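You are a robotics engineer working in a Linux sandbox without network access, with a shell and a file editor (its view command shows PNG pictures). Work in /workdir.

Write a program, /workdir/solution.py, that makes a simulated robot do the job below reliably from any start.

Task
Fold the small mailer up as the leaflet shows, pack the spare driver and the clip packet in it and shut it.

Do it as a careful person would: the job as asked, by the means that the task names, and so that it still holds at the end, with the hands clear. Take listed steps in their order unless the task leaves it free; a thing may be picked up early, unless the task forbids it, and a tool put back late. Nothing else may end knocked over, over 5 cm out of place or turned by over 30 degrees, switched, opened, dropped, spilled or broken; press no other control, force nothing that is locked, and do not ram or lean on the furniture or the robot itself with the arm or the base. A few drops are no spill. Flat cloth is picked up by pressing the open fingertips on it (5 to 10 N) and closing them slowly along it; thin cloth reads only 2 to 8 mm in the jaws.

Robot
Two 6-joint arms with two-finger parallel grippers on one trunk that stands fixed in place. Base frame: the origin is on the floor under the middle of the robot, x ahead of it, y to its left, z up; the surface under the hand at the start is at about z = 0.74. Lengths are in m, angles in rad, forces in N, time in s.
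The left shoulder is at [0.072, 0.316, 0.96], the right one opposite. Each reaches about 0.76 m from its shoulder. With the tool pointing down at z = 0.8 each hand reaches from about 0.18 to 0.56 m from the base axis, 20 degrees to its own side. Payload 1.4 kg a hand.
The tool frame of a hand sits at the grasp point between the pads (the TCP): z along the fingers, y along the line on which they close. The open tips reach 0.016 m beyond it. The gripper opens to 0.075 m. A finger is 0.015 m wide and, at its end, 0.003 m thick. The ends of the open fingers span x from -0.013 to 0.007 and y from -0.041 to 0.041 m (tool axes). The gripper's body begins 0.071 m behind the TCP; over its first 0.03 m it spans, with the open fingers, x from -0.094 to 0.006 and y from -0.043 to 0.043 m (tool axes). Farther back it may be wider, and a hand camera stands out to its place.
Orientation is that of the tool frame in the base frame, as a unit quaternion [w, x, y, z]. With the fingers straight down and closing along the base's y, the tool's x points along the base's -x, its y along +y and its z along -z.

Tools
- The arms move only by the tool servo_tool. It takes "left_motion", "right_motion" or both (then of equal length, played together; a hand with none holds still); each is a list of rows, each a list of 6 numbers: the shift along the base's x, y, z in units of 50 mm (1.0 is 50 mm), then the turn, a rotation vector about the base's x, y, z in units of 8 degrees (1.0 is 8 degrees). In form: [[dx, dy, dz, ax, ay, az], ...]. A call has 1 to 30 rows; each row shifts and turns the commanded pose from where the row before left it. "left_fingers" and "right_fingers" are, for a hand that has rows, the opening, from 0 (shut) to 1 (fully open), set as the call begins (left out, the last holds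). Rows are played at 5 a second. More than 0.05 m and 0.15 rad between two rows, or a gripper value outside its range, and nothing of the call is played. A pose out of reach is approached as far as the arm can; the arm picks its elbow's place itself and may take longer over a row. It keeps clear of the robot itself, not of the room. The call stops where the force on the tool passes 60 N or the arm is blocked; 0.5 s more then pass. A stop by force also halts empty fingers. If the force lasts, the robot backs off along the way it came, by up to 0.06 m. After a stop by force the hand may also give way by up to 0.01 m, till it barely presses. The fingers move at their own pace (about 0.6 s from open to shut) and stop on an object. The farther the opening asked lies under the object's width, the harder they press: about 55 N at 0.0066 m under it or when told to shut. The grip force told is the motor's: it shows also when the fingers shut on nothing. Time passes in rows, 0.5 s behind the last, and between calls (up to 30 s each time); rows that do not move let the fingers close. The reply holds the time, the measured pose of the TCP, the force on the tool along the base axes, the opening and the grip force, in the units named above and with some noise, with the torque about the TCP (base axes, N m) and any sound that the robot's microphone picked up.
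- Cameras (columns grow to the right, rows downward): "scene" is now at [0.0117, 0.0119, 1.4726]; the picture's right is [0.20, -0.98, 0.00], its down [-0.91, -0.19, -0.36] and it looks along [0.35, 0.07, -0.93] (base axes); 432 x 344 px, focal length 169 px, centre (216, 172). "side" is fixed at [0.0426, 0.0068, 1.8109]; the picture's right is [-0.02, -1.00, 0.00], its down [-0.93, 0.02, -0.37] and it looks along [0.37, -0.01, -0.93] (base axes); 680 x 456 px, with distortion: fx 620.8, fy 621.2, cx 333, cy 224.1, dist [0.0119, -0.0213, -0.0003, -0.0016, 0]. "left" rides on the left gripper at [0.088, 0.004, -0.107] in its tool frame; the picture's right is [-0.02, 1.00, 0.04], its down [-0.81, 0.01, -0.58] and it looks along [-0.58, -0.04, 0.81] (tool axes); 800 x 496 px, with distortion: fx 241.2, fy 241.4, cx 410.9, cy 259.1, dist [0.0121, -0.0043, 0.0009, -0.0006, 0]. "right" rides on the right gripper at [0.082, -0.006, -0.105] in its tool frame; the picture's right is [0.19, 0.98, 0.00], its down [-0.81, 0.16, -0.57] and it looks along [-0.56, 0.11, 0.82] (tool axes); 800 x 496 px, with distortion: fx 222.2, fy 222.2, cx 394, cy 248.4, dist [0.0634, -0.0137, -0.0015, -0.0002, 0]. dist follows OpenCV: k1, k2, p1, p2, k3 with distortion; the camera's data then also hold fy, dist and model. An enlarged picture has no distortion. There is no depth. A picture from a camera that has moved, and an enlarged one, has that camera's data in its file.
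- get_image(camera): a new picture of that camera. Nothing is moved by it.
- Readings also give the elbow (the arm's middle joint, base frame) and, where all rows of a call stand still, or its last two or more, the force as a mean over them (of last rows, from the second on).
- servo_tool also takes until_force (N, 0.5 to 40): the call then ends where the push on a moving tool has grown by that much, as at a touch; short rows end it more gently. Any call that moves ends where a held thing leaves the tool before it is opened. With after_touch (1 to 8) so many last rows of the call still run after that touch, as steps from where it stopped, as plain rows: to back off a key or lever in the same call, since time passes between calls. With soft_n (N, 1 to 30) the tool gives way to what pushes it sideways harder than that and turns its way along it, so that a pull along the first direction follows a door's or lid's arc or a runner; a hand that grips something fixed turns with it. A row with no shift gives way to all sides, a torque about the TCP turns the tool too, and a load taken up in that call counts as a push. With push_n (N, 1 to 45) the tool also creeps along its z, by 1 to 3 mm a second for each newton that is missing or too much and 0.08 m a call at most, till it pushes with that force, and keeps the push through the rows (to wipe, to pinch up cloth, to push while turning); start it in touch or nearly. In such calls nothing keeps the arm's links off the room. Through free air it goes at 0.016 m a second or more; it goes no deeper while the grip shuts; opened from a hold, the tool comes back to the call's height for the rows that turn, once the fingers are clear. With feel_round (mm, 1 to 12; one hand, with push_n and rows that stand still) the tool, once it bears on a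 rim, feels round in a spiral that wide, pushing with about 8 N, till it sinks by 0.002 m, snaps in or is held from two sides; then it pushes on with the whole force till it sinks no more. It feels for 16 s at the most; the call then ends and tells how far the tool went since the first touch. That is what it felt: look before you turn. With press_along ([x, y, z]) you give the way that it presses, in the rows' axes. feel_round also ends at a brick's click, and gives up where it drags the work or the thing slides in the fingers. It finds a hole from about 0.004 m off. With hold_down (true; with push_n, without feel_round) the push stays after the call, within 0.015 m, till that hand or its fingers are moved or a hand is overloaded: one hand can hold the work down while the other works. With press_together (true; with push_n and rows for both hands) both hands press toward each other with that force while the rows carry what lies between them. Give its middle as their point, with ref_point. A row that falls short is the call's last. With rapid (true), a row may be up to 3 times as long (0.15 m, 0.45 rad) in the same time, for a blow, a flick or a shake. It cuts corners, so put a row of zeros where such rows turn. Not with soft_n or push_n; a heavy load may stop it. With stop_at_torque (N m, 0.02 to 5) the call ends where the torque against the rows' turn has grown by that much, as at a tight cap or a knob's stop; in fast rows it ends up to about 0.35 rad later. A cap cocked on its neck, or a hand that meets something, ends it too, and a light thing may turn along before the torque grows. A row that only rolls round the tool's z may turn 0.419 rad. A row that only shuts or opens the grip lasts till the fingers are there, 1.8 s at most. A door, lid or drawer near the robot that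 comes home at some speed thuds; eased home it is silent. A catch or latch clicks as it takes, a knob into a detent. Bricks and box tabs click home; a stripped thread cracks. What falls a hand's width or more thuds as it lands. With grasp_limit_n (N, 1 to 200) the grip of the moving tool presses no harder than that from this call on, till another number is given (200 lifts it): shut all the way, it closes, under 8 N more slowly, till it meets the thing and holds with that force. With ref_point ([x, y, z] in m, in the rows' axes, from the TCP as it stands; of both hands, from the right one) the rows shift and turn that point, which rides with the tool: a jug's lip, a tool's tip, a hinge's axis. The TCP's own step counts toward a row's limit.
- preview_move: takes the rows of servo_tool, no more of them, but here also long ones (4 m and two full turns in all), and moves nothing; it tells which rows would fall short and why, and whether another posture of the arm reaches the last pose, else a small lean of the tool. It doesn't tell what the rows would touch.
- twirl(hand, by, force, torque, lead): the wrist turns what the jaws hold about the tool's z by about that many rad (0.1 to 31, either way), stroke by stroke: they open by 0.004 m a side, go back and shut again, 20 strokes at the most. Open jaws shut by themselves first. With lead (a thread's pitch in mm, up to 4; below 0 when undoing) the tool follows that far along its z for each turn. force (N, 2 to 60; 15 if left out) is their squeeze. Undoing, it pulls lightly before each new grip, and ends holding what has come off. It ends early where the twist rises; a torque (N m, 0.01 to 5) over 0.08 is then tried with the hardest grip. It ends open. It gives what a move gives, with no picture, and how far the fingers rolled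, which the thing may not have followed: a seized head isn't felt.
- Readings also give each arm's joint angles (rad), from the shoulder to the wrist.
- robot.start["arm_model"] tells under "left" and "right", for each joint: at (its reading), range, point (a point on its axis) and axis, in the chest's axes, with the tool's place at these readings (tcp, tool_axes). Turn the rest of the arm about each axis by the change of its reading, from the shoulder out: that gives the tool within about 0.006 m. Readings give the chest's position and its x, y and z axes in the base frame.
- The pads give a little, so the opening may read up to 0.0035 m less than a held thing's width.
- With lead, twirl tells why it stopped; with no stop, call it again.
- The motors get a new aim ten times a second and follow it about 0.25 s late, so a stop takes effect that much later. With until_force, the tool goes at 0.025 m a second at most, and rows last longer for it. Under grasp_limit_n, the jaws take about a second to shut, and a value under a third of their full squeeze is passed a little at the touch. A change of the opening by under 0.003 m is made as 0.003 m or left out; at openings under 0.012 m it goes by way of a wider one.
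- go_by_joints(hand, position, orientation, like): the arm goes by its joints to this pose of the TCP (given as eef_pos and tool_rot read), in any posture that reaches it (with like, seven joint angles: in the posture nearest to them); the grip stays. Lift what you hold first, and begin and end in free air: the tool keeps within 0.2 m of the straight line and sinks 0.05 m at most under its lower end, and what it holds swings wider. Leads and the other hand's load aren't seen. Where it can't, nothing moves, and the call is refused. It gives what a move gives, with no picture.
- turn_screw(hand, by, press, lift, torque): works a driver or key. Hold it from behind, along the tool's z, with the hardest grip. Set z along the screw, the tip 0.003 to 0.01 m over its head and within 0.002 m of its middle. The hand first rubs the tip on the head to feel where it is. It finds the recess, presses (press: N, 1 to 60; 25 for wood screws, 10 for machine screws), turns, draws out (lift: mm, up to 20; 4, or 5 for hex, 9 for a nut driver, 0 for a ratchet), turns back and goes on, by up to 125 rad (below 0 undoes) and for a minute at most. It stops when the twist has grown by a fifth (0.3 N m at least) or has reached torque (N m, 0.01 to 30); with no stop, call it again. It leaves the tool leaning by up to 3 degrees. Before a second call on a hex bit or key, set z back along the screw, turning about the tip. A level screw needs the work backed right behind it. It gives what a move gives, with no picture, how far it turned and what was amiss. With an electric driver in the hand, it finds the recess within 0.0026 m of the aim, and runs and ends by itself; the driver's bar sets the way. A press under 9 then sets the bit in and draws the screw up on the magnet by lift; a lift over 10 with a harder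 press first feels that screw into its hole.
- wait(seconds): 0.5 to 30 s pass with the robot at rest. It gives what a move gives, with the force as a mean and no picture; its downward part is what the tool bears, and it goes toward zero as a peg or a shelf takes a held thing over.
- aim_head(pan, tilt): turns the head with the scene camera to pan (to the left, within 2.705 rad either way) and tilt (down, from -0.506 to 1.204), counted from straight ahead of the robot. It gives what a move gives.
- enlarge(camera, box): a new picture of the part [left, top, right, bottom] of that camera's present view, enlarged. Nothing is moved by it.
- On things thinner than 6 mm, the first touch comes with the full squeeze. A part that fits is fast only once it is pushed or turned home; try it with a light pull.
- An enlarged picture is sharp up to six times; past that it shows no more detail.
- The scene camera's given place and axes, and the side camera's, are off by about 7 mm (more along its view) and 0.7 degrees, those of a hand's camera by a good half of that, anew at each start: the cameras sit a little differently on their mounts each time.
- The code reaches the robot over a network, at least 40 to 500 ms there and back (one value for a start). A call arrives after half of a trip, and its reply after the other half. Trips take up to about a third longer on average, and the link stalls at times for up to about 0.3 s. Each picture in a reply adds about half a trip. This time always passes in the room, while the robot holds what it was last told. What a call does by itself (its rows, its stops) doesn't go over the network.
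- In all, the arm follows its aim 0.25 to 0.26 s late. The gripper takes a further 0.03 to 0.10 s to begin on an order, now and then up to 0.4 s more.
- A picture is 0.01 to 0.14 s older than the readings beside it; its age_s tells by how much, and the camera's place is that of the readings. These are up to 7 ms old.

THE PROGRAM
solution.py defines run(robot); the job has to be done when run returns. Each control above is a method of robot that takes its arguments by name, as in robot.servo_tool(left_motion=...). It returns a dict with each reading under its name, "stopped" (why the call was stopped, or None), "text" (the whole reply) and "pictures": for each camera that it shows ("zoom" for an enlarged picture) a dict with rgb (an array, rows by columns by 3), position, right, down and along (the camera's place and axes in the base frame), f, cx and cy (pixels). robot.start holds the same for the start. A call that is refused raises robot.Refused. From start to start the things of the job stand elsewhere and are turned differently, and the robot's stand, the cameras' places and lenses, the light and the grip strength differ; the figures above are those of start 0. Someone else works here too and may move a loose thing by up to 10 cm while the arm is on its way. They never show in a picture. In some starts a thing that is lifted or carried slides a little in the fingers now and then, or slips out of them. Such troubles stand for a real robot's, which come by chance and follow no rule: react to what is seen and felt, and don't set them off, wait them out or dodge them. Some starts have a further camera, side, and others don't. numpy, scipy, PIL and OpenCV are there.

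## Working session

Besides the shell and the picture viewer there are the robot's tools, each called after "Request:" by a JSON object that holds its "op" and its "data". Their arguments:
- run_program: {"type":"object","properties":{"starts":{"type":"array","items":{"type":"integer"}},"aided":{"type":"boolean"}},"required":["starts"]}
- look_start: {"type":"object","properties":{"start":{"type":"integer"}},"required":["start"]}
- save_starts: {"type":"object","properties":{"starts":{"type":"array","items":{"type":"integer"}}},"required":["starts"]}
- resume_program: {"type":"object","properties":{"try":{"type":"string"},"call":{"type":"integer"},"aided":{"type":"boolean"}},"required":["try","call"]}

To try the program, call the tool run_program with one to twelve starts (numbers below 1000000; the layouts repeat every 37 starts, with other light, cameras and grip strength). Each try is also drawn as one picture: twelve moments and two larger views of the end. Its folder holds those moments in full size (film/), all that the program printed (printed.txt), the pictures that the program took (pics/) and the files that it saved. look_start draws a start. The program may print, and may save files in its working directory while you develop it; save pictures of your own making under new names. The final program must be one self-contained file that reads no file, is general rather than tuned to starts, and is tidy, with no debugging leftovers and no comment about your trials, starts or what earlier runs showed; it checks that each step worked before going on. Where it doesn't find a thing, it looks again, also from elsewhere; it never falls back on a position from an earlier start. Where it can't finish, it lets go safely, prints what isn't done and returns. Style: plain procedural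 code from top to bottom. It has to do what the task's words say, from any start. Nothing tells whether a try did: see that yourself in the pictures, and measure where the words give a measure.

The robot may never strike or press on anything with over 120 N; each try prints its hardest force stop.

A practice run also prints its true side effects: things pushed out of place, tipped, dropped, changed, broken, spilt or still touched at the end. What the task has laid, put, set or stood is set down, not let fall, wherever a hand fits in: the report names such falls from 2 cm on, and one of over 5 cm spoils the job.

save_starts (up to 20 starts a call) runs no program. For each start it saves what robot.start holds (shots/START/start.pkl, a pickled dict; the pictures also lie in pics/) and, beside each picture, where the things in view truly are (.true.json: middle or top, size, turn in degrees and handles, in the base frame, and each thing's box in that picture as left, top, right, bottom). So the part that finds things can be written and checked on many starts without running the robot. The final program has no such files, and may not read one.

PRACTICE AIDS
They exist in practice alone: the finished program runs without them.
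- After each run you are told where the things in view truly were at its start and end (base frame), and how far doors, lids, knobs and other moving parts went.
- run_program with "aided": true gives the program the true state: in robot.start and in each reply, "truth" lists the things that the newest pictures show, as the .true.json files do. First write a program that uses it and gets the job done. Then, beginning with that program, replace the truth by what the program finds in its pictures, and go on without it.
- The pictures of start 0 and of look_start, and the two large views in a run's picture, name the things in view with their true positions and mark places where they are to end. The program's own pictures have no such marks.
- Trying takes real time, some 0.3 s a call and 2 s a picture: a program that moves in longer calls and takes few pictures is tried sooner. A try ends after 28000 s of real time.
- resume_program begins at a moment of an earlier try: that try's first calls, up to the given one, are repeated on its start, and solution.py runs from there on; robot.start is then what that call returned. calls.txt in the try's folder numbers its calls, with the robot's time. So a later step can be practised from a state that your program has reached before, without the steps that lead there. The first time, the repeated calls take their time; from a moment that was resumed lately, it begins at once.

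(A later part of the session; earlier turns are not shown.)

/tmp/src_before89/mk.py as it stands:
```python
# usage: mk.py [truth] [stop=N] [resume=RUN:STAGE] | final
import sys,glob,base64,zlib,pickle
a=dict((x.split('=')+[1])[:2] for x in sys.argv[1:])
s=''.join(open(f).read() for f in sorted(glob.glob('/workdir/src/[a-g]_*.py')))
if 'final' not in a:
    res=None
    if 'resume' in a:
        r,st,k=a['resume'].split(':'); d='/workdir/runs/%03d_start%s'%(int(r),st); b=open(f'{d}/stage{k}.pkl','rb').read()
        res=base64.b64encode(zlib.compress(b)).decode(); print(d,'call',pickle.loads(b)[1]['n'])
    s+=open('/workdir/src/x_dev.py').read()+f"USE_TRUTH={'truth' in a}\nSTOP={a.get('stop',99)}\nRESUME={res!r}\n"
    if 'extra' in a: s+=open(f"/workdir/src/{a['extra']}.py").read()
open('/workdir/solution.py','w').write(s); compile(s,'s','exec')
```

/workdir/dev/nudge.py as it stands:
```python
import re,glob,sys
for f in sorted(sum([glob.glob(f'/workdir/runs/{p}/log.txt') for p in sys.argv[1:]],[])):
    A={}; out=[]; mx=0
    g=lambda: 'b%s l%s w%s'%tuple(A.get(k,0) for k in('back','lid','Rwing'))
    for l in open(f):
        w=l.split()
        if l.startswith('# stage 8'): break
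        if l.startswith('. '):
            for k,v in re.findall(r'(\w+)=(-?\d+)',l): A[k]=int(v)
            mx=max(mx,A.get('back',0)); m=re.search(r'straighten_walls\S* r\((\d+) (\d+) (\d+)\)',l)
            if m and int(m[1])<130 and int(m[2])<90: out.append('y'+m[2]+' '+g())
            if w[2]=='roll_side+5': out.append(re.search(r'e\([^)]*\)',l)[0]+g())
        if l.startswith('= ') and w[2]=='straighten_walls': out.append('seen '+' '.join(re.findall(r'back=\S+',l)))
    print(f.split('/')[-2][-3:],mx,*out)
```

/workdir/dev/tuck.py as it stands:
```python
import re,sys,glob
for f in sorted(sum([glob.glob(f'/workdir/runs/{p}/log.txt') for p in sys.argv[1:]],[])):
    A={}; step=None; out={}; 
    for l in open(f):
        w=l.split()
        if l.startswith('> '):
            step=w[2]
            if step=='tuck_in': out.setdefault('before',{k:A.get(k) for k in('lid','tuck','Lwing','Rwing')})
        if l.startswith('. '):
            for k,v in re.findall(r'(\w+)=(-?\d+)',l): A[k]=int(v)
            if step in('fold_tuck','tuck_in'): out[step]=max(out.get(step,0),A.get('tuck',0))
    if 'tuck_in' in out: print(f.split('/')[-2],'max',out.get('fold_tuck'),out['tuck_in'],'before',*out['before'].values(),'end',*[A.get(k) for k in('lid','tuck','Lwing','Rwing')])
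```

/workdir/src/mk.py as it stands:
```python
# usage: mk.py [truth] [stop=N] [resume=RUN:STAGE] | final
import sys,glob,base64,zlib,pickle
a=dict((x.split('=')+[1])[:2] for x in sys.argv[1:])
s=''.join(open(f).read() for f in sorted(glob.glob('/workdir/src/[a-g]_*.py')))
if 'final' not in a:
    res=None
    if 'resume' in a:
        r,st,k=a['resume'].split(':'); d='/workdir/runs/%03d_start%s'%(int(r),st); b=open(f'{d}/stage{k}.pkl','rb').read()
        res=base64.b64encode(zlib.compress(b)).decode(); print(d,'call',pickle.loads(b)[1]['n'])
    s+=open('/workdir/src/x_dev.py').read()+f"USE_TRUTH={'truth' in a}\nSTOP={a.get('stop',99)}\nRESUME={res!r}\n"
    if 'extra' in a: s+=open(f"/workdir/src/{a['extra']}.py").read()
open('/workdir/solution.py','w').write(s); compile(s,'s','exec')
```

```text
truly, at the start (base frame, m): small mailer middle [0.402, -0.185, 0.742], turned -54.0 degrees; spare driver middle [0.361, -0.467, 0.75], turned -83.0 degrees; small mailer inside top [0.405, -0.182, 0.744], turned -54.0 degrees; clip packet middle [0.482, 0.179, 0.749], turned 145.0 degrees; small mailer front wall middle [0.337, -0.232, 0.742], turned to 0.0 degrees (shut 90.0, open 0.0); small mailer right front ear middle [0.401, -0.318, 0.742], turned to -0.0 degrees (shut 90.0, open 0.0); small mailer left front ear middle [0.274, -0.145, 0.742], turned to -0.0 degrees (shut 90.0, open 0.0); small mailer right outer wall middle [0.471, -0.28, 0.742], turned to -0.0 degrees (shut 90.0, open 0.0); small mailer right wall top middle [0.49, -0.306, 0.742], turned to -0.0 degrees (shut 90.0, open 0.0); small mailer right inner wall middle [0.508, -0.331, 0.742], turned to -0.0 degrees (shut 90.0, open 0.0); small mailer left outer wall middle [0.332, -0.09, 0.742],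 turned to -0.0 degrees (shut 90.0, open 0.0); small mailer right back ear middle [0.529, -0.225, 0.742], turned to 0.0 degrees (shut 90.0, open 0.0); small mailer back wall middle [0.467, -0.137, 0.742], turned to -0.0 degrees (shut 90.0, open 0.0); small mailer left wall top middle [0.313, -0.064, 0.742], turned to -0.0 degrees (shut 90.0, open 0.0); small mailer left inner wall middle [0.295, -0.038, 0.742], turned to -0.0 degrees (shut 90.0, open 0.0); small mailer left back ear middle [0.402, -0.051, 0.742], turned to 0.0 degrees (shut 90.0, open 0.0)
truly, at the end (base frame, m): small mailer middle [0.412, 0.003, 0.742], turned -90.0 degrees; spare driver middle [0.43, 0.009, 0.753], turned 91.0 degrees; small mailer inside top [0.416, 0.003, 0.744], turned -90.0 degrees; clip packet middle [0.427, 0.0, 0.771], turned -90.0 degrees; small mailer right wall top middle [0.411, -0.082, 0.801], turned to 81.7 degrees (shut 90.0, open 0.0); small mailer left wall top middle [0.412, 0.089, 0.801], turned to 84.7 degrees (shut 90.0, open 0.0); small mailer left front ear middle [0.383, 0.089, 0.77], turned to 89.4 degrees (shut 90.0, open 0.0); small mailer right front ear middle [0.382, -0.082, 0.77], turned to 89.4 degrees (shut 90.0, open 0.0); small mailer right outer wall middle [0.411, -0.085, 0.772], turned to 89.6 degrees (shut 90.0, open 0.0); small mailer left outer wall middle [0.412, 0.092, 0.772], turned to 89.5 degrees (shut 90.0, open 0.0); small mailer right inner wall middle [0.411, -0.078, 0.773], turned to 97.6 degrees (shut 90.0, open 0.0); small mailer left inner wall middle [0.412, 0.085, 0.773], turned to 94.5 degrees (shut 90.0, open 0.0); small mailer left lid wing middle [0.413, 0.081, 0.777], turned to 89.0 degrees (shut 90.0, open 0.0); small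 mailer right lid wing middle [0.412, -0.074, 0.777], turned to 90.2 degrees (shut 90.0, open 0.0); small mailer right back ear middle [0.44, -0.082, 0.77], turned to 89.5 degrees (shut 90.0, open 0.0); small mailer left back ear middle [0.441, 0.088, 0.77], turned to 89.5 degrees (shut 90.0, open 0.0)
truly, parts that move: small mailer front wall turns from 90 (shut) to 0 (open) degrees: 0 at the start, 0 to 153.8 on the way, 89.3 at the end; small mailer right front ear turns from 90 (shut) to 0 (open) degrees: -0 at the start, -51 to 150.8 on the way, 89.4 at the end; small mailer left front ear turns from 90 (shut) to 0 (open) degrees: -0 at the start, -55.1 to 157 on the way, 89.4 at the end; small mailer right outer wall turns from 90 (shut) to 0 (open) degrees: -0 at the start, -0.1 to 90.5 on the way, 89.6 at the end; small mailer right wall top turns from 90 (shut) to 0 (open) degrees: -0 at the start, -0 to 98.3 on the way, 81.7 at the end; small mailer right inner wall turns from 90 (shut) to 0 (open) degrees: -0 at the start, -0.3 to 115.3 on the way, 97.6 at the end; small mailer left outer wall turns from 90 (shut) to 0 (open) degrees: -0 at the start, -0.1 to 90.4 on the way, 89.5 at the end; small mailer right back ear turns from 90 (shut) to 0 (open) degrees: 0 at the start, -71.8 to 152.8 on the way, 89.5 at the end
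```

```bash
cd /workdir && ls && ls src && wc -l src/*.py
```

```text
dev
pics
runs
shots
solution.py
src
start0
v
a_arm.py
b_model.py
c_see.py
d_track.py
e_items.py
ed.py
ends.pkl
f_folds.py
fixcol.py
g_main.py
lay.pkl
mk.py
t_data.py
t_dry.py
t_find.py
t_lay.py
t_park.py
t_park2.py
t_pics.py
t_show.py
t_spot.py
t_survey.py
t_track.py
t_tv.py
x_dev.py
y1.py
y2.py
   365 src/a_arm.py
    61 src/b_model.py
   355 src/c_see.py
   166 src/d_track.py
   320 src/e_items.py
     8 src/ed.py
   507 src/f_folds.py
     4 src/fixcol.py
   160 src/g_main.py
    12 src/mk.py
    12 src/t_data.py
    60 src/t_dry.py
    15 src/t_find.py
    13 src/t_lay.py
    29 src/t_park.py
    24 src/t_park2.py
    12 src/t_pics.py
     5 src/t_show.py
    10 src/t_spot.py
    20 src/t_survey.py
    29 src/t_track.py
     9 src/t_tv.py
   133 src/x_dev.py
    17 src/y1.py
    11 src/y2.py
  2357 total
```

```bash
cd /workdir && ls -d runs/108_* && bash dev/b.sh 108 400 401 402 2>&1 | cut -c1-220 | head -150
```

```text
runs/108_start400
runs/108_start401
runs/108_start402
runs/108_start403
runs/108_start404
runs/108_start405
runs/108_start406
runs/108_start407
runs/108_start408
runs/108_start409
runs/108_start410
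runs/108_start411
[400] 2 strokes; e208,-0.16|597 tuck_in lid=92 tuck=88 Lwing=90 # end 597 t=1177 real 1428 cpu 117
[401] 6 strokes; e264,-0.08|612 tuck_in lid=92 tuck=88 Lwing=90 # end 612 t=1217 real 1456 cpu 115
[402] 2 strokes; e194,-0.04|579 tuck_in lid=92 tuck=88 Lwing=90 Rwing=90/96 # end 579 t=1332 real 1523 cpu 112
```

```bash
cd /workdir; bash dev/b.sh 108 403 404 405 406 407 408 409 410 411 2>&1 | cut -c1-420 | head -60; python3 dev/nudge.py '108_*' | head -30; python3 dev/tuck.py '108_*' | head -30
```

```text
[403] 3 strokes; e270,-0.14|589 tuck_in moved(-2 -6 -1) lid=92 tuck=88 Lwing=90 Rwing=90/93 # end 589 t=1168 real 1403 cpu 115
[404] 3 strokes; e260,0.05|CUT 43 <lambda> the jaws are empty|637 tuck_in moved(2 -6 -2) lid=92 tuck=88 # end 637 t=1248 real 1450 cpu 115
[405] 3 strokes; e330,-0.09|616 tuck_in lid=92 tuck=88 Lwing=90 # end 616 t=1242 real 1452 cpu 115
[406] 4 strokes; e370,-0.05|CUT 493 <lambda> the jaws are empty|645 tuck_in moved(-1 -6 -2) lid=92 tuck=88 Lwing=89 Rwing=90/94 # end 645 t=1453 real 1588 cpu 118
[407] 3 strokes; e246,-0.15|593 tuck_in moved(-5 -5 -1) lid=92 tuck=88 # end 593 t=1287 real 1484 cpu 110
[408] 3 strokes; e222,0.05|CUT 430 <lambda> the spare driver has been moved|604 tuck_in lid=92 tuck=88 Lwing=90 Rwing=90/94 # end 604 t=1380 real 1538 cpu 109
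[409] 5 strokes; e268,0.08|AGAIN(215 fold_back_wall back=84 Lbe=-32/-2)|254 start_front_wall moved(-6 15 3) front=12/8 Lbe=-43/-5|641 tuck_in moved(-2 -6 -1) lid=92 tuck=88 Lwing=90 Rwing=91/103 # end 641 t=1343 real 1582 cpu 119
[410] 5 strokes; e222,0.15|621 tuck_in lid=92 tuck=88 # end 621 t=1346 real 1576 cpu 115
[411] 4 strokes; e284,0.12|603 tuck_in moved(0 -6 -1) lid=92 tuck=88 Lwing=89 # end 603 t=1224 real 1442 cpu 120
400 150 y62 b90 l-1 w0 seen back=91 e(0 0 3)b90 l-1 w0
401 150 y63 b89 l-1 w0 seen back=90 e(-1 -0 1)b89 l-1 w0
402 152 y65 b89 l-1 w0 seen back=89 e(-2 0 -1)b89 l-1 w0
403 147 y66 b90 l1 w0 seen back=89 e(0 2 2)b90 l1 w0
404 148 y62 b90 l-1 w0 seen back=90 e(0 2 2)b90 l-1 w0
405 151 y63 b90 l-1 w0 seen back=91 e(1 1 3)b90 l-1 w0
406 150 y64 b90 l1 w0 seen back=90 e(1 -1 -2)b90 l1 w0
407 151 y61 b90 l-1 w0 seen back=90 e(1 -0 1)b90 l-1 w0
408 153 y61 b92 l-1 w0 seen back=92 e(3 -2 -1)b92 l-1 w0
409 142 y65 b90 l1 w0 seen back=86 e(-1 2 -1)b86 l1 w0
410 150 y61 b90 l-1 w0 seen back=91 e(1 -1 2)b90 l-1 w0
411 151 y62 b90 l-1 w0 seen back=91 e(0 0 1)b90 l-1 w0
108_start400 max 112 117 before 28 65 85 90 end 91 88 88 90
108_start401 max 114 112 before 29 66 85 89 end 92 88 88 89
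108_start402 max 114 116 before 28 67 85 98 end 92 88 89 96
108_start403 max 118 116 before 28 69 84 93 end 92 88 88 93
108_start404 max 111 118 before 30 65 90 90 end 92 88 90 90
108_start405 max 116 117 before 28 68 84 88 end 92 88 89 88
108_start406 max 114 114 before 28 67 85 94 end 92 88 88 94
108_start407 max 112 120 before 29 66 86 89 end 92 88 88 89
108_start408 max 112 119 before 29 65 85 94 end 92 88 88 94
108_start409 max 117 113 before 27 68 85 103 end 92 88 89 103
108_start410 max 109 116 before 29 63 85 90 end 91 88 88 90
108_start411 max 115 115 before 27 67 83 90 end 92 88 89 90
```

```bash
cd /workdir && python3 src/mk.py final && cp solution.py /tmp/final_c.py && wc solution.py && awk 'length>120' solution.py | wc -l && grep -n -i -E "truth|open\(|pickle|imwrite|\.save|debug|start [0-9]|run [0-9]|trial|TODO" solution.py; python3 -m pyflakes solution.py 2>&1 | head; sed -n 1,420p solution.py
```

```text
 1934 12173 87539 solution.py
0
python3.13: No module named pyflakes
"""Fold the small mailer, pack the spare driver and the clip packet in it, and shut it.

Lengths are in mm and forces in N. Angles are in degrees, joint angles in rad.
The mailer's frame lies in the middle of its floor, with y toward the lid and z up.
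Each fold is written for one side; with S['flip'] set it is mirrored and the hands swap roles.
"""
from itertools import product

import cv2
import numpy as np
from numpy.linalg import inv, norm
from scipy.ndimage import map_coordinates
from scipy.optimize import least_squares
from scipy.spatial.transform import Rotation

S = {}  # what is known at present: readings, calibration, the mailer's pose and its folds


# ---------------------------------------------------------------- geometry

def sin(a):
    return np.sin(np.radians(a))


def cos(a):
    return np.cos(np.radians(a))


def bearing(v):
    return np.degrees(np.arctan2(v[1], v[0]))


def pose(p, R=np.eye(3)):
    T = np.eye(4)
    T[:3, :3], T[:3, 3] = R, p
    return T


def rot(v):
    """Rotation matrix of a rotation vector in rad."""
    return cv2.Rodrigues(np.array(v, float))[0]


def rotvec(R):
    return Rotation.from_matrix(R).as_rotvec()


def frame(p=(0, 0, 0), rx=0, ry=0, rz=0):
    """Pose at p, turned by a rotation vector in degrees."""
    return pose(p, rot(np.radians([rx, ry, rz])))


def twist(x):
    return pose(x[:3], rot(x[3:]))


def apply(T, points):
    return np.asarray(points) @ T[:3, :3].T + T[:3, 3]


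# ---------------------------------------------------------------- the arms

L, R = 'left', 'right'
SIDE = {L: 1, R: -1}
OTHER = {L: R, R: L}
TIP = 17.5  # from the TCP to the fingertips
WRIST = np.array([44, 0, 166.2])  # from the wrist to the TCP, in tool axes
LIMITS = np.array([[-2.58, 2.58], [-1.53, 2.05], [0.40, 3.05], [-1.53, 1.53], [-1.53, 1.53], [-2.05, 2.05]])
STIFFNESS = np.array([80, 80, 80, 10, 10, 10.])  # N m / rad, of the motors
FLEX = np.array([.001, .001, .0018, .0055, .0055, .0055])  # rad / N m, which the motors don't read
LEAD = 130  # the farthest that a command may lie from the hand, or the arm counts as blocked
# An arm's calibration: 6 joint offsets, its mount's pose, 4 joints' sag, and its camera's pose.
CAL_MEAN = np.r_[np.zeros(12), FLEX[1:5], np.zeros(6)]
CAL_SPREAD = np.r_[[.012] * 3, [.035] * 3, [5] * 3, [.007] * 3, .001, .001, .003, .003, [4] * 3, [.006] * 3]


def chain(h, q):
    """The TCP's pose at joint angles q, with a point on each joint's axis and the axes."""
    shoulder = np.array([60, 300 * SIDE[h], 960.])
    turned = rot([0, 0, q[0]])
    out, across, up = turned.T
    forearm = q[1] + q[2] - .2402
    p1 = shoulder + 20 * out
    p2 = p1 + 264 * (np.sin(q[1]) * out + np.cos(q[1]) * up)
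    p3 = p2 + 252.3 * (np.sin(forearm) * out + np.cos(forearm) * up)
    pitched = turned @ rot([0, q[1] + q[2] + q[3], 0])
    p4 = p3 + 74 * pitched[:, 2]
    tool = pitched @ rot([q[4], 0, 0]) @ rot([0, 0, q[5]])
    return (pose(p4 + tool @ WRIST, tool), np.array([shoulder, p1, p2, p3, p4, p4]),
            np.array([up, across, across, across, pitched[:, 0], tool[:, 2]]))


def joints(h, T):
    """The joint angles that bring the TCP to T."""
    w = apply(T, -WRIST) - [60, 300 * SIDE[h], 960]
    swing = np.arctan2(w[1], w[0])
    tool = rot([0, 0, -swing]) @ T[:3, :3]
    pitch = np.arctan2(tool[0, 2], tool[2, 2]) % (2 * np.pi)
    r, z = np.hypot(w[0], w[1]) - 20 - 74 * np.sin(pitch), w[2] - 74 * np.cos(pitch)
    bend = np.arccos(np.clip((r * r + z * z - 264 ** 2 - 252.3 ** 2) / (2 * 264 * 252.3), -1, 1))
    lift = np.arctan2(r, z) - np.arctan2(252.3 * np.sin(bend), 264 + 252.3 * np.cos(bend))
    return np.array([swing, lift, bend + .2402, pitch - lift - bend - .2402,
                     -np.arcsin(np.clip(tool[1, 2], -1, 1)), np.arctan2(tool[1, 0], tool[1, 1])])


def margin(h, T):
    """How far, in rad, the joints stay from their limits at T."""
    q = joints(h, T)
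    return min((q - LIMITS[:, 0]).min(), (LIMITS[:, 1] - q).min())


def posture(h, T):
    """The joint angles at T, and the torques of the arm's own weight on the joints."""
    q = joints(h, T)
    _, P, axes = chain(h, q)
    motor = P[4] + 40 * axes[5]
    middles = np.array([(P[1] + P[2]) / 2, (P[2] + P[3]) / 2, (P[3] + P[4]) / 2, motor, .7 * motor + .3 * T[:3, 3]])
    weights = 9.8 * np.array([1.3, 1, .45, .4, .6])
    torques = np.zeros(6)
    for j in range(1, 6):
        moment = weights[j - 1:] @ (middles[j - 1:] - P[j]) / 1000
        torques[j] = moment[0] * axes[j, 1] - moment[1] * axes[j, 0]
    return q, torques


def true_pose(h, q, torques, cal):
    """Where the TCP truly is when the motors read q."""
    mount = pose([60, 300 * SIDE[h], 920])
    bent = q + cal[:6] + np.r_[0, cal[12:16], 0] * torques
    return mount @ twist(cal[6:12]) @ inv(mount) @ chain(h, bent)[0]


def reading(h):
    return pose(1000 * np.array(S['reply'][h + '_eef_pos']),
                Rotation.from_quat(np.roll(S['reply'][h + '_tool_rot'], -1)).as_matrix())


def hand_pose(h):
    """Where the TCP truly is now, with the arm bent by what it presses on."""
    q, torques = posture(h, reading(h))
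    return true_pose(h, q - FLEX * STIFFNESS * (joints(h, S['cmd'][h]) - q), torques, S['cal'][h])


# ---------------------------------------------------------------- moving
# A waypoint is a 4 x 6 array: the TCP's pose, the force to exert and the point where it acts.

def at(p, camera, lean_x=0, lean_y=0, finger=0, force=(0, 0, 0)):
    """Waypoint with a fingertip at p. The hand's camera is on the side with the given bearing, the
    wrist leans toward x and y, and finger tells how far along the tool's y that fingertip is."""
    T = frame(p, -lean_y, lean_x) @ frame(rz=camera) @ frame(rx=180) @ pose([0, -finger, -TIP])
    return np.c_[T, [*force, 0], [*p, 1]]


def loaded(way, force, point=None):
    """The same waypoint with another force."""
    return np.c_[way[:, :4], [*force, 0], way[:, 5] if point is None else [*point, 1]]


def pressed(way, force):
    return loaded(way, [0, 0, -force])


def raised(way, height):
    return pose([0, 0, height]) @ pressed(way, 0)


def drawn(way, distance):
    """The waypoint drawn back along the fingers."""
    return pose(-distance * way[:3, 2]) @ pressed(way, 0)


def mirrored(way):
    return np.diag([-1., 1, 1, 1]) @ way @ np.diag([1., -1, 1, 1, 1, 1])


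def within_limits(h, T, point):
    """The joint angles for T, or, where the joints don't allow it, for T turned a little about the point."""
    def misses(q):
        change = chain(h, q)[0] @ inv(T)
        return np.r_[apply(change, point) - point, 20 * rotvec(change[:3, :3])]

    if margin(h, T) > 0:
        return joints(h, T)
    fit = least_squares(misses, np.clip(joints(h, T), *(LIMITS + [.01, -.01]).T), bounds=LIMITS.T, max_nfev=20)
    if norm(fit.fun) > 5:
        raise InterruptedError('a pose is out of reach')
    return fit.x


def command(h, way):
    """The pose to command so that the soft arm comes to the waypoint and exerts its force."""
    T = goal = way[:, :4]
    for _ in range(3):
        q, torques = posture(h, T)
        T = chain(h, q)[0] @ inv(true_pose(h, q, torques, S['cal'][h])) @ goal
    point = apply(T @ inv(goal), way[:3, 5])
    q = within_limits(h, T, point)
    T, P, axes = chain(h, q)
    ahead = np.cross(axes, point - P) @ way[:3, 4] / 1000 * (1 / STIFFNESS + FLEX)
    lead = norm(chain(h, q + ahead)[0][:3, 3] - T[:3, 3])
    return chain(h, np.clip(q + ahead * LEAD / max(lead, LEAD), *LIMITS.T))[0]


def call(name, **args):
    reply = getattr(S['robot'], name)(**args)
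    if 'left_eef_pos' in reply:
        S['reply'] = reply
    S['clicks'] += reply['text'].count('click')
    return reply


def play(goals, step, turn_step, still, args):
    """Send the rows that lead each hand through its commanded poses. Returns why it ended early, or ''."""
    rows = {h: [] for h in goals}
    for i in range(max(map(len, goals.values()))):
        shifts = {}
        for h, poses in goals.items():
            start, end = S['cmd'][h], poses[min(i, len(poses) - 1)]
            shifts[h] = np.r_[end[:3, 3] - start[:3, 3], np.degrees(rotvec(end[:3, :3] @ start[:3, :3].T))]
            S['cmd'][h] = end
        n = 1 + int(max(max(norm(d[:3]) / step, norm(d[3:]) / turn_step) for d in shifts.values()))
        for h, d in shifts.items():
            rows[h] += [(d / n / [50, 50, 50, 8, 8, 8]).tolist()] * n
    rows = {h + '_motion': own + [[0] * 6] * still for h, own in rows.items()}
    for first in range(0, max(map(len, rows.values())), 30):
        reply = call('servo_tool', **{key: own[first:first + 30] for key, own in rows.items()}, **args)
        if reply['stopped'] or 'out of reach' in reply['text']:
            S['cmd'].update({h: reading(h) for h in (SIDE if reply['stopped'] else goals)})
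            return reply['stopped'] or 'a pose is out of reach'
    return ''


def go(paths, jaws=None, grip=None, step=30, turn_step=7, still=0):
    """Move the hands through waypoints in the base frame. jaws holds openings, grip limits their force."""
    args = {h + '_fingers': min(gap / 75, 1) for h, gap in (jaws or {}).items()}
    if grip:
        args['grasp_limit_n'] = grip
    goals = {h: [command(h, way) for way in np.reshape(path, (-1, 4, 6))] for h, path in paths.items()}
    ends = {h: [goals[h][-1] if h in goals else S['cmd'][h]] for h in SIDE}
    for _ in range(3):
        why = play(goals, step, turn_step, still, args)
        if 'left the tool' not in why:
            break
        goals = ends  # card that gives way in the jaws also ends a call, and both hands slacken
    if why:
        raise InterruptedError(why)


def who(role):
    return OTHER[role] if S['flip'] else role


def placed(path):
    """Waypoints given in the mailer's frame, in the base frame."""
    return S['box'] @ (mirrored(np.array(path)) if S['flip'] else np.array(path))


def act(role, path, jaws=None, other=None, **args):
    """Move one hand, and with other the second one too, through waypoints in the mailer's frame."""
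    h = who(role)
    paths = {h: placed(path)} if other is None else {h: placed(path), OTHER[h]: placed(other)}
    go(paths, None if jaws is None else {h: jaws}, **args)


def act_both(path, jaws=None, **args):
    """Move the two hands as mirror images of each other."""
    go({who(L): placed(path), who(R): placed(mirrored(np.array(path)))},
       None if jaws is None else {L: jaws, R: jaws}, **args)


def shortfall(h, way):
    """By how much the fingertip has stayed short of a waypoint."""
    return way[:3, 5] - apply(hand_pose(h) @ inv(way[:, :4]), way[:3, 5])


def lag(role, way):
    """The shortfall from a waypoint in the mailer's frame."""
    return shortfall(who(role), placed(way)) @ S['box'][:3, :3] * [-1 if S['flip'] else 1, 1, 1]


def gap(h):
    return 1000 * S['reply'][h + '_finger_gap']


def wait(seconds):
    call('wait', seconds=seconds)


def close_jaws(h, way, grip):
    """Shut the jaws with a limited force, and wait until they have stopped."""
    for _ in range(6):
        before = gap(h)
        go({h: way}, {h: 0}, grip=grip, still=3)
        if before - gap(h) < 1:
            return


def trim(h):
    """In free air the readings show what is being commanded; keep the own count in line with them."""
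    error = inv(S['cmd'][h]) @ reading(h)
    if norm(error[:3, 3]) > 12 or norm(rotvec(error[:3, :3])) > .04:
        S['trims'][h] = 0
    S['trims'][h] = min(S['trims'][h] + 1, 8)
    S['cmd'][h] = S['cmd'][h] @ twist(np.r_[error[:3, 3], rotvec(error[:3, :3])] / S['trims'][h])


def swing_to(h, way):
    """Waypoints along a straight line to way, turning the wrist the way round that its joints allow."""
    start = hand_pose(h)
    q0, q1 = joints(h, start), joints(h, way)
    path = []
    for t in (1 / 3, 2 / 3):
        swung = chain(h, q0 * (1 - t) + q1 * t)[0]
        straight = pose(start[:3, 3] * (1 - t) + way[:3, 3] * t, swung[:3, :3])
        path.append((straight if margin(h, straight) > .05 else swung) @ inv(way[:, :4]) @ way)
    return path + [way]


def approach(role, way, jaws):
    """Bring a hand through free air to a waypoint in the mailer's frame."""
    h = who(role)
    go({h: swing_to(h, placed(way))}, {h: jaws}, step=40)


def hold_down(role, way, force, run_up=110):
    """Set a fingertip on the card and keep pressing."""
    approach(role, drawn(way, run_up), jaws=0)
    act(role, drawn(way, 7))
    way = pose(lag(role, drawn(way, 7)) * [.7, .7, 0]) @ way
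    act(role, [way, pressed(way, 3)], step=6)
    if lag(role, way)[2] > 6:
        raise InterruptedError('the finger has missed the card')
    act(role, [pressed(way, force * k / 3) for k in (1, 2, 3)], step=15)


def ease_off(role, way, force):
    """End what hold_down began and draw the hand back. The jaws part, lest card be caught between them."""
    act(role, [pressed(way, f) for f in (force * 2 / 3, force / 3, 3)], jaws=6, step=20)
    act(role, [pressed(way, -3), raised(drawn(way, 30), 10)], step=12)
    act(role, raised(drawn(way, 90), 10))


def stand_by(place=(330, 340, 170), camera=125):
    """Bring both hands, open, to their own sides, with their cameras toward the middle."""
    x, y, z = place
    go({h: swing_to(h, at([x, s * y, S['table'] + z], s * camera)) for h, s in SIDE.items()},
       {L: 75, R: 75}, grip=200, step=40, still=1)
    for h in SIDE:
        trim(h)


def let_go():
    """Take the force off both hands, open them, draw them back, lift them over the lid and swing them aside."""
    jaws = {h: gap(h) + 25 if gap(h) > 1 else 6 for h in SIDE}
    for (back, lift, swing), h in product(((0, 0, 0), (80, 0, 0), (0, 1, 0), (0, 1, 1)), SIDE):
        q = joints(h, hand_pose(h) @ pose([0, 0, -back]))
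        q[1] -= lift * np.clip((S['table'] + 300 - hand_pose(h)[2, 3]) / 450, 0, .6)
        q[0] -= swing * SIDE[h] * min(SIDE[h] * q[0], 0)
        T = chain(h, np.clip(q, *LIMITS.T))[0]
        try:
            go({h: np.c_[T, np.zeros(4), T[:, 3]]}, {h: jaws[h]}, grip=200, step=15 + 20 * swing, still=2)
        except (InterruptedError, S['robot'].Refused):
            continue
        if swing:
            trim(h)


# ---------------------------------------------------------------- the mailer

def mailer_panels():
    """For each panel of the flat blank: its parent, a point on its crease, the direction away from the
    crease, and its corners."""
    halves = {
        'floor': (None, (0, 0), (0, 0), [(88.3, -51.5), (88.3, 51.5)]),
        'front': ('floor', (0, -51.5), (0, -1), [(84.8, -109.4), (84.8, -51)]),
        'back': ('floor', (0, 51.5), (0, 1), [(84.8, 51), (84.8, 109.4)]),
        'lid': ('back', (0, 109.4), (0, 1), [(77, 109), (77, 209)]),
        'tuck': ('lid', (0, 209), (0, 1), [(72.4, 208.5), (72.4, 242), (66, 254), (53, 260.7)])}
    sided = {
        'front ear': ('front', 84.8, [(84.3, -54.8), (132, -54.8), (132, -91), (106.8, -105.8), (84.3, -107.2)]),
        'back ear': ('back', 84.8, [(84.3, 54.8), (132, 54.8), (132, 91), (106.8, 105.8), (84.3, 107.2)]),
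        'outer': ('floor', 88.3, [(87.8, -52.9), (146.4, -52.9), (146.4, 52.9), (87.8, 52.9)]),
        'top': ('outer', 146.4, [(145.4, -48.7), (154, -48.5), (154, 48.5), (145.4, 48.7)]),
        'inner': ('top', 153, [(152.5, -48.5), (208.7, -45.6), (208.7, 45.6), (152.5, 48.5)]),
        'wing': ('lid', 77, [(76.5, 112.3), (92.6, 116.7), (110, 131.5), (125.9, 154.4), (125.9, 184.7),
                             (76.5, 202.6)])}
    panels = {name: (parent, point, way, np.array(half + [(-x, y) for x, y in half[::-1]]))
              for name, (parent, point, way, half) in halves.items()}
    for (side, s), (name, (parent, x, corners)) in product(SIDE.items(), sided.items()):
        parent = parent if parent in halves else f'{side} {parent}'
        panels[f'{side} {name}'] = (parent, (-s * x, 0), (-s, 0), np.array(corners) * [-s, 1])
    return panels


PANELS = mailer_panels()
CARD = 1.5  # half of the card's thickness
HALF_OUTLINE = [
    (0, -98.3), (5.5, -99.8), (9.6, -103.9), (11.1, -109.4), (84.8, -109.4), (85, -107.2), (106.8, -105.8),
    (132.1, -91.2), (132.1, -58.8), (128, -54.8), (84.8, -54.8), (84.8, -51.5), (88.2, -51.5), (94, -52.9),
    (146.3, -52.9), (146.3, -48.7), (208.7, -45.6), (208.7, -10.2), (211.9, -7.8), (211.9, 7.8), (208.7, 10.2),
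    (208.7, 45.6), (146.3, 48.7), (146.3, 52.9), (94, 52.9), (88.2, 51.5), (84.8, 51.5), (84.8, 54.8), (128, 54.8),
    (132.1, 58.8), (132.1, 91.2), (106.8, 105.8), (85, 107.2), (84.8, 109.4), (77, 109.4), (77, 112.3),
    (85.5, 113.6), (92.6, 116.7), (101.4, 122.8), (110, 131.5), (120, 144.6), (125.9, 154.4), (125.9, 184.7),
    (77, 202.6), (77, 209), (72.4, 209), (72.4, 238.5), (71, 246.5), (66.2, 254), (58.7, 259.1), (50.7, 260.7)]
OUTLINE = np.array([(x, y, CARD) for x, y in HALF_OUTLINE] + [(-x, y, CARD) for x, y in HALF_OUTLINE[:0:-1]])
MIDDLE = np.array([0, 50, 0])  # of the flat blank


def panel_pose(name, folds):
    """Takes a point of a panel from its place in the flat blank to its place in the folded mailer."""
    parent, (x, y), (dx, dy), _ = PANELS[name]
    if parent is None:
        return np.eye(4)
    angle = folds.get(name, 0)
    return panel_pose(parent, folds) @ frame([x, y, 0], angle * dy, -angle * dx) @ pose([-x, -y, 0])


def on_panel(name, folds, point):
    """A point of a panel when so folded, and the direction in which a push folds it further."""
    T = panel_pose(name, folds)
```

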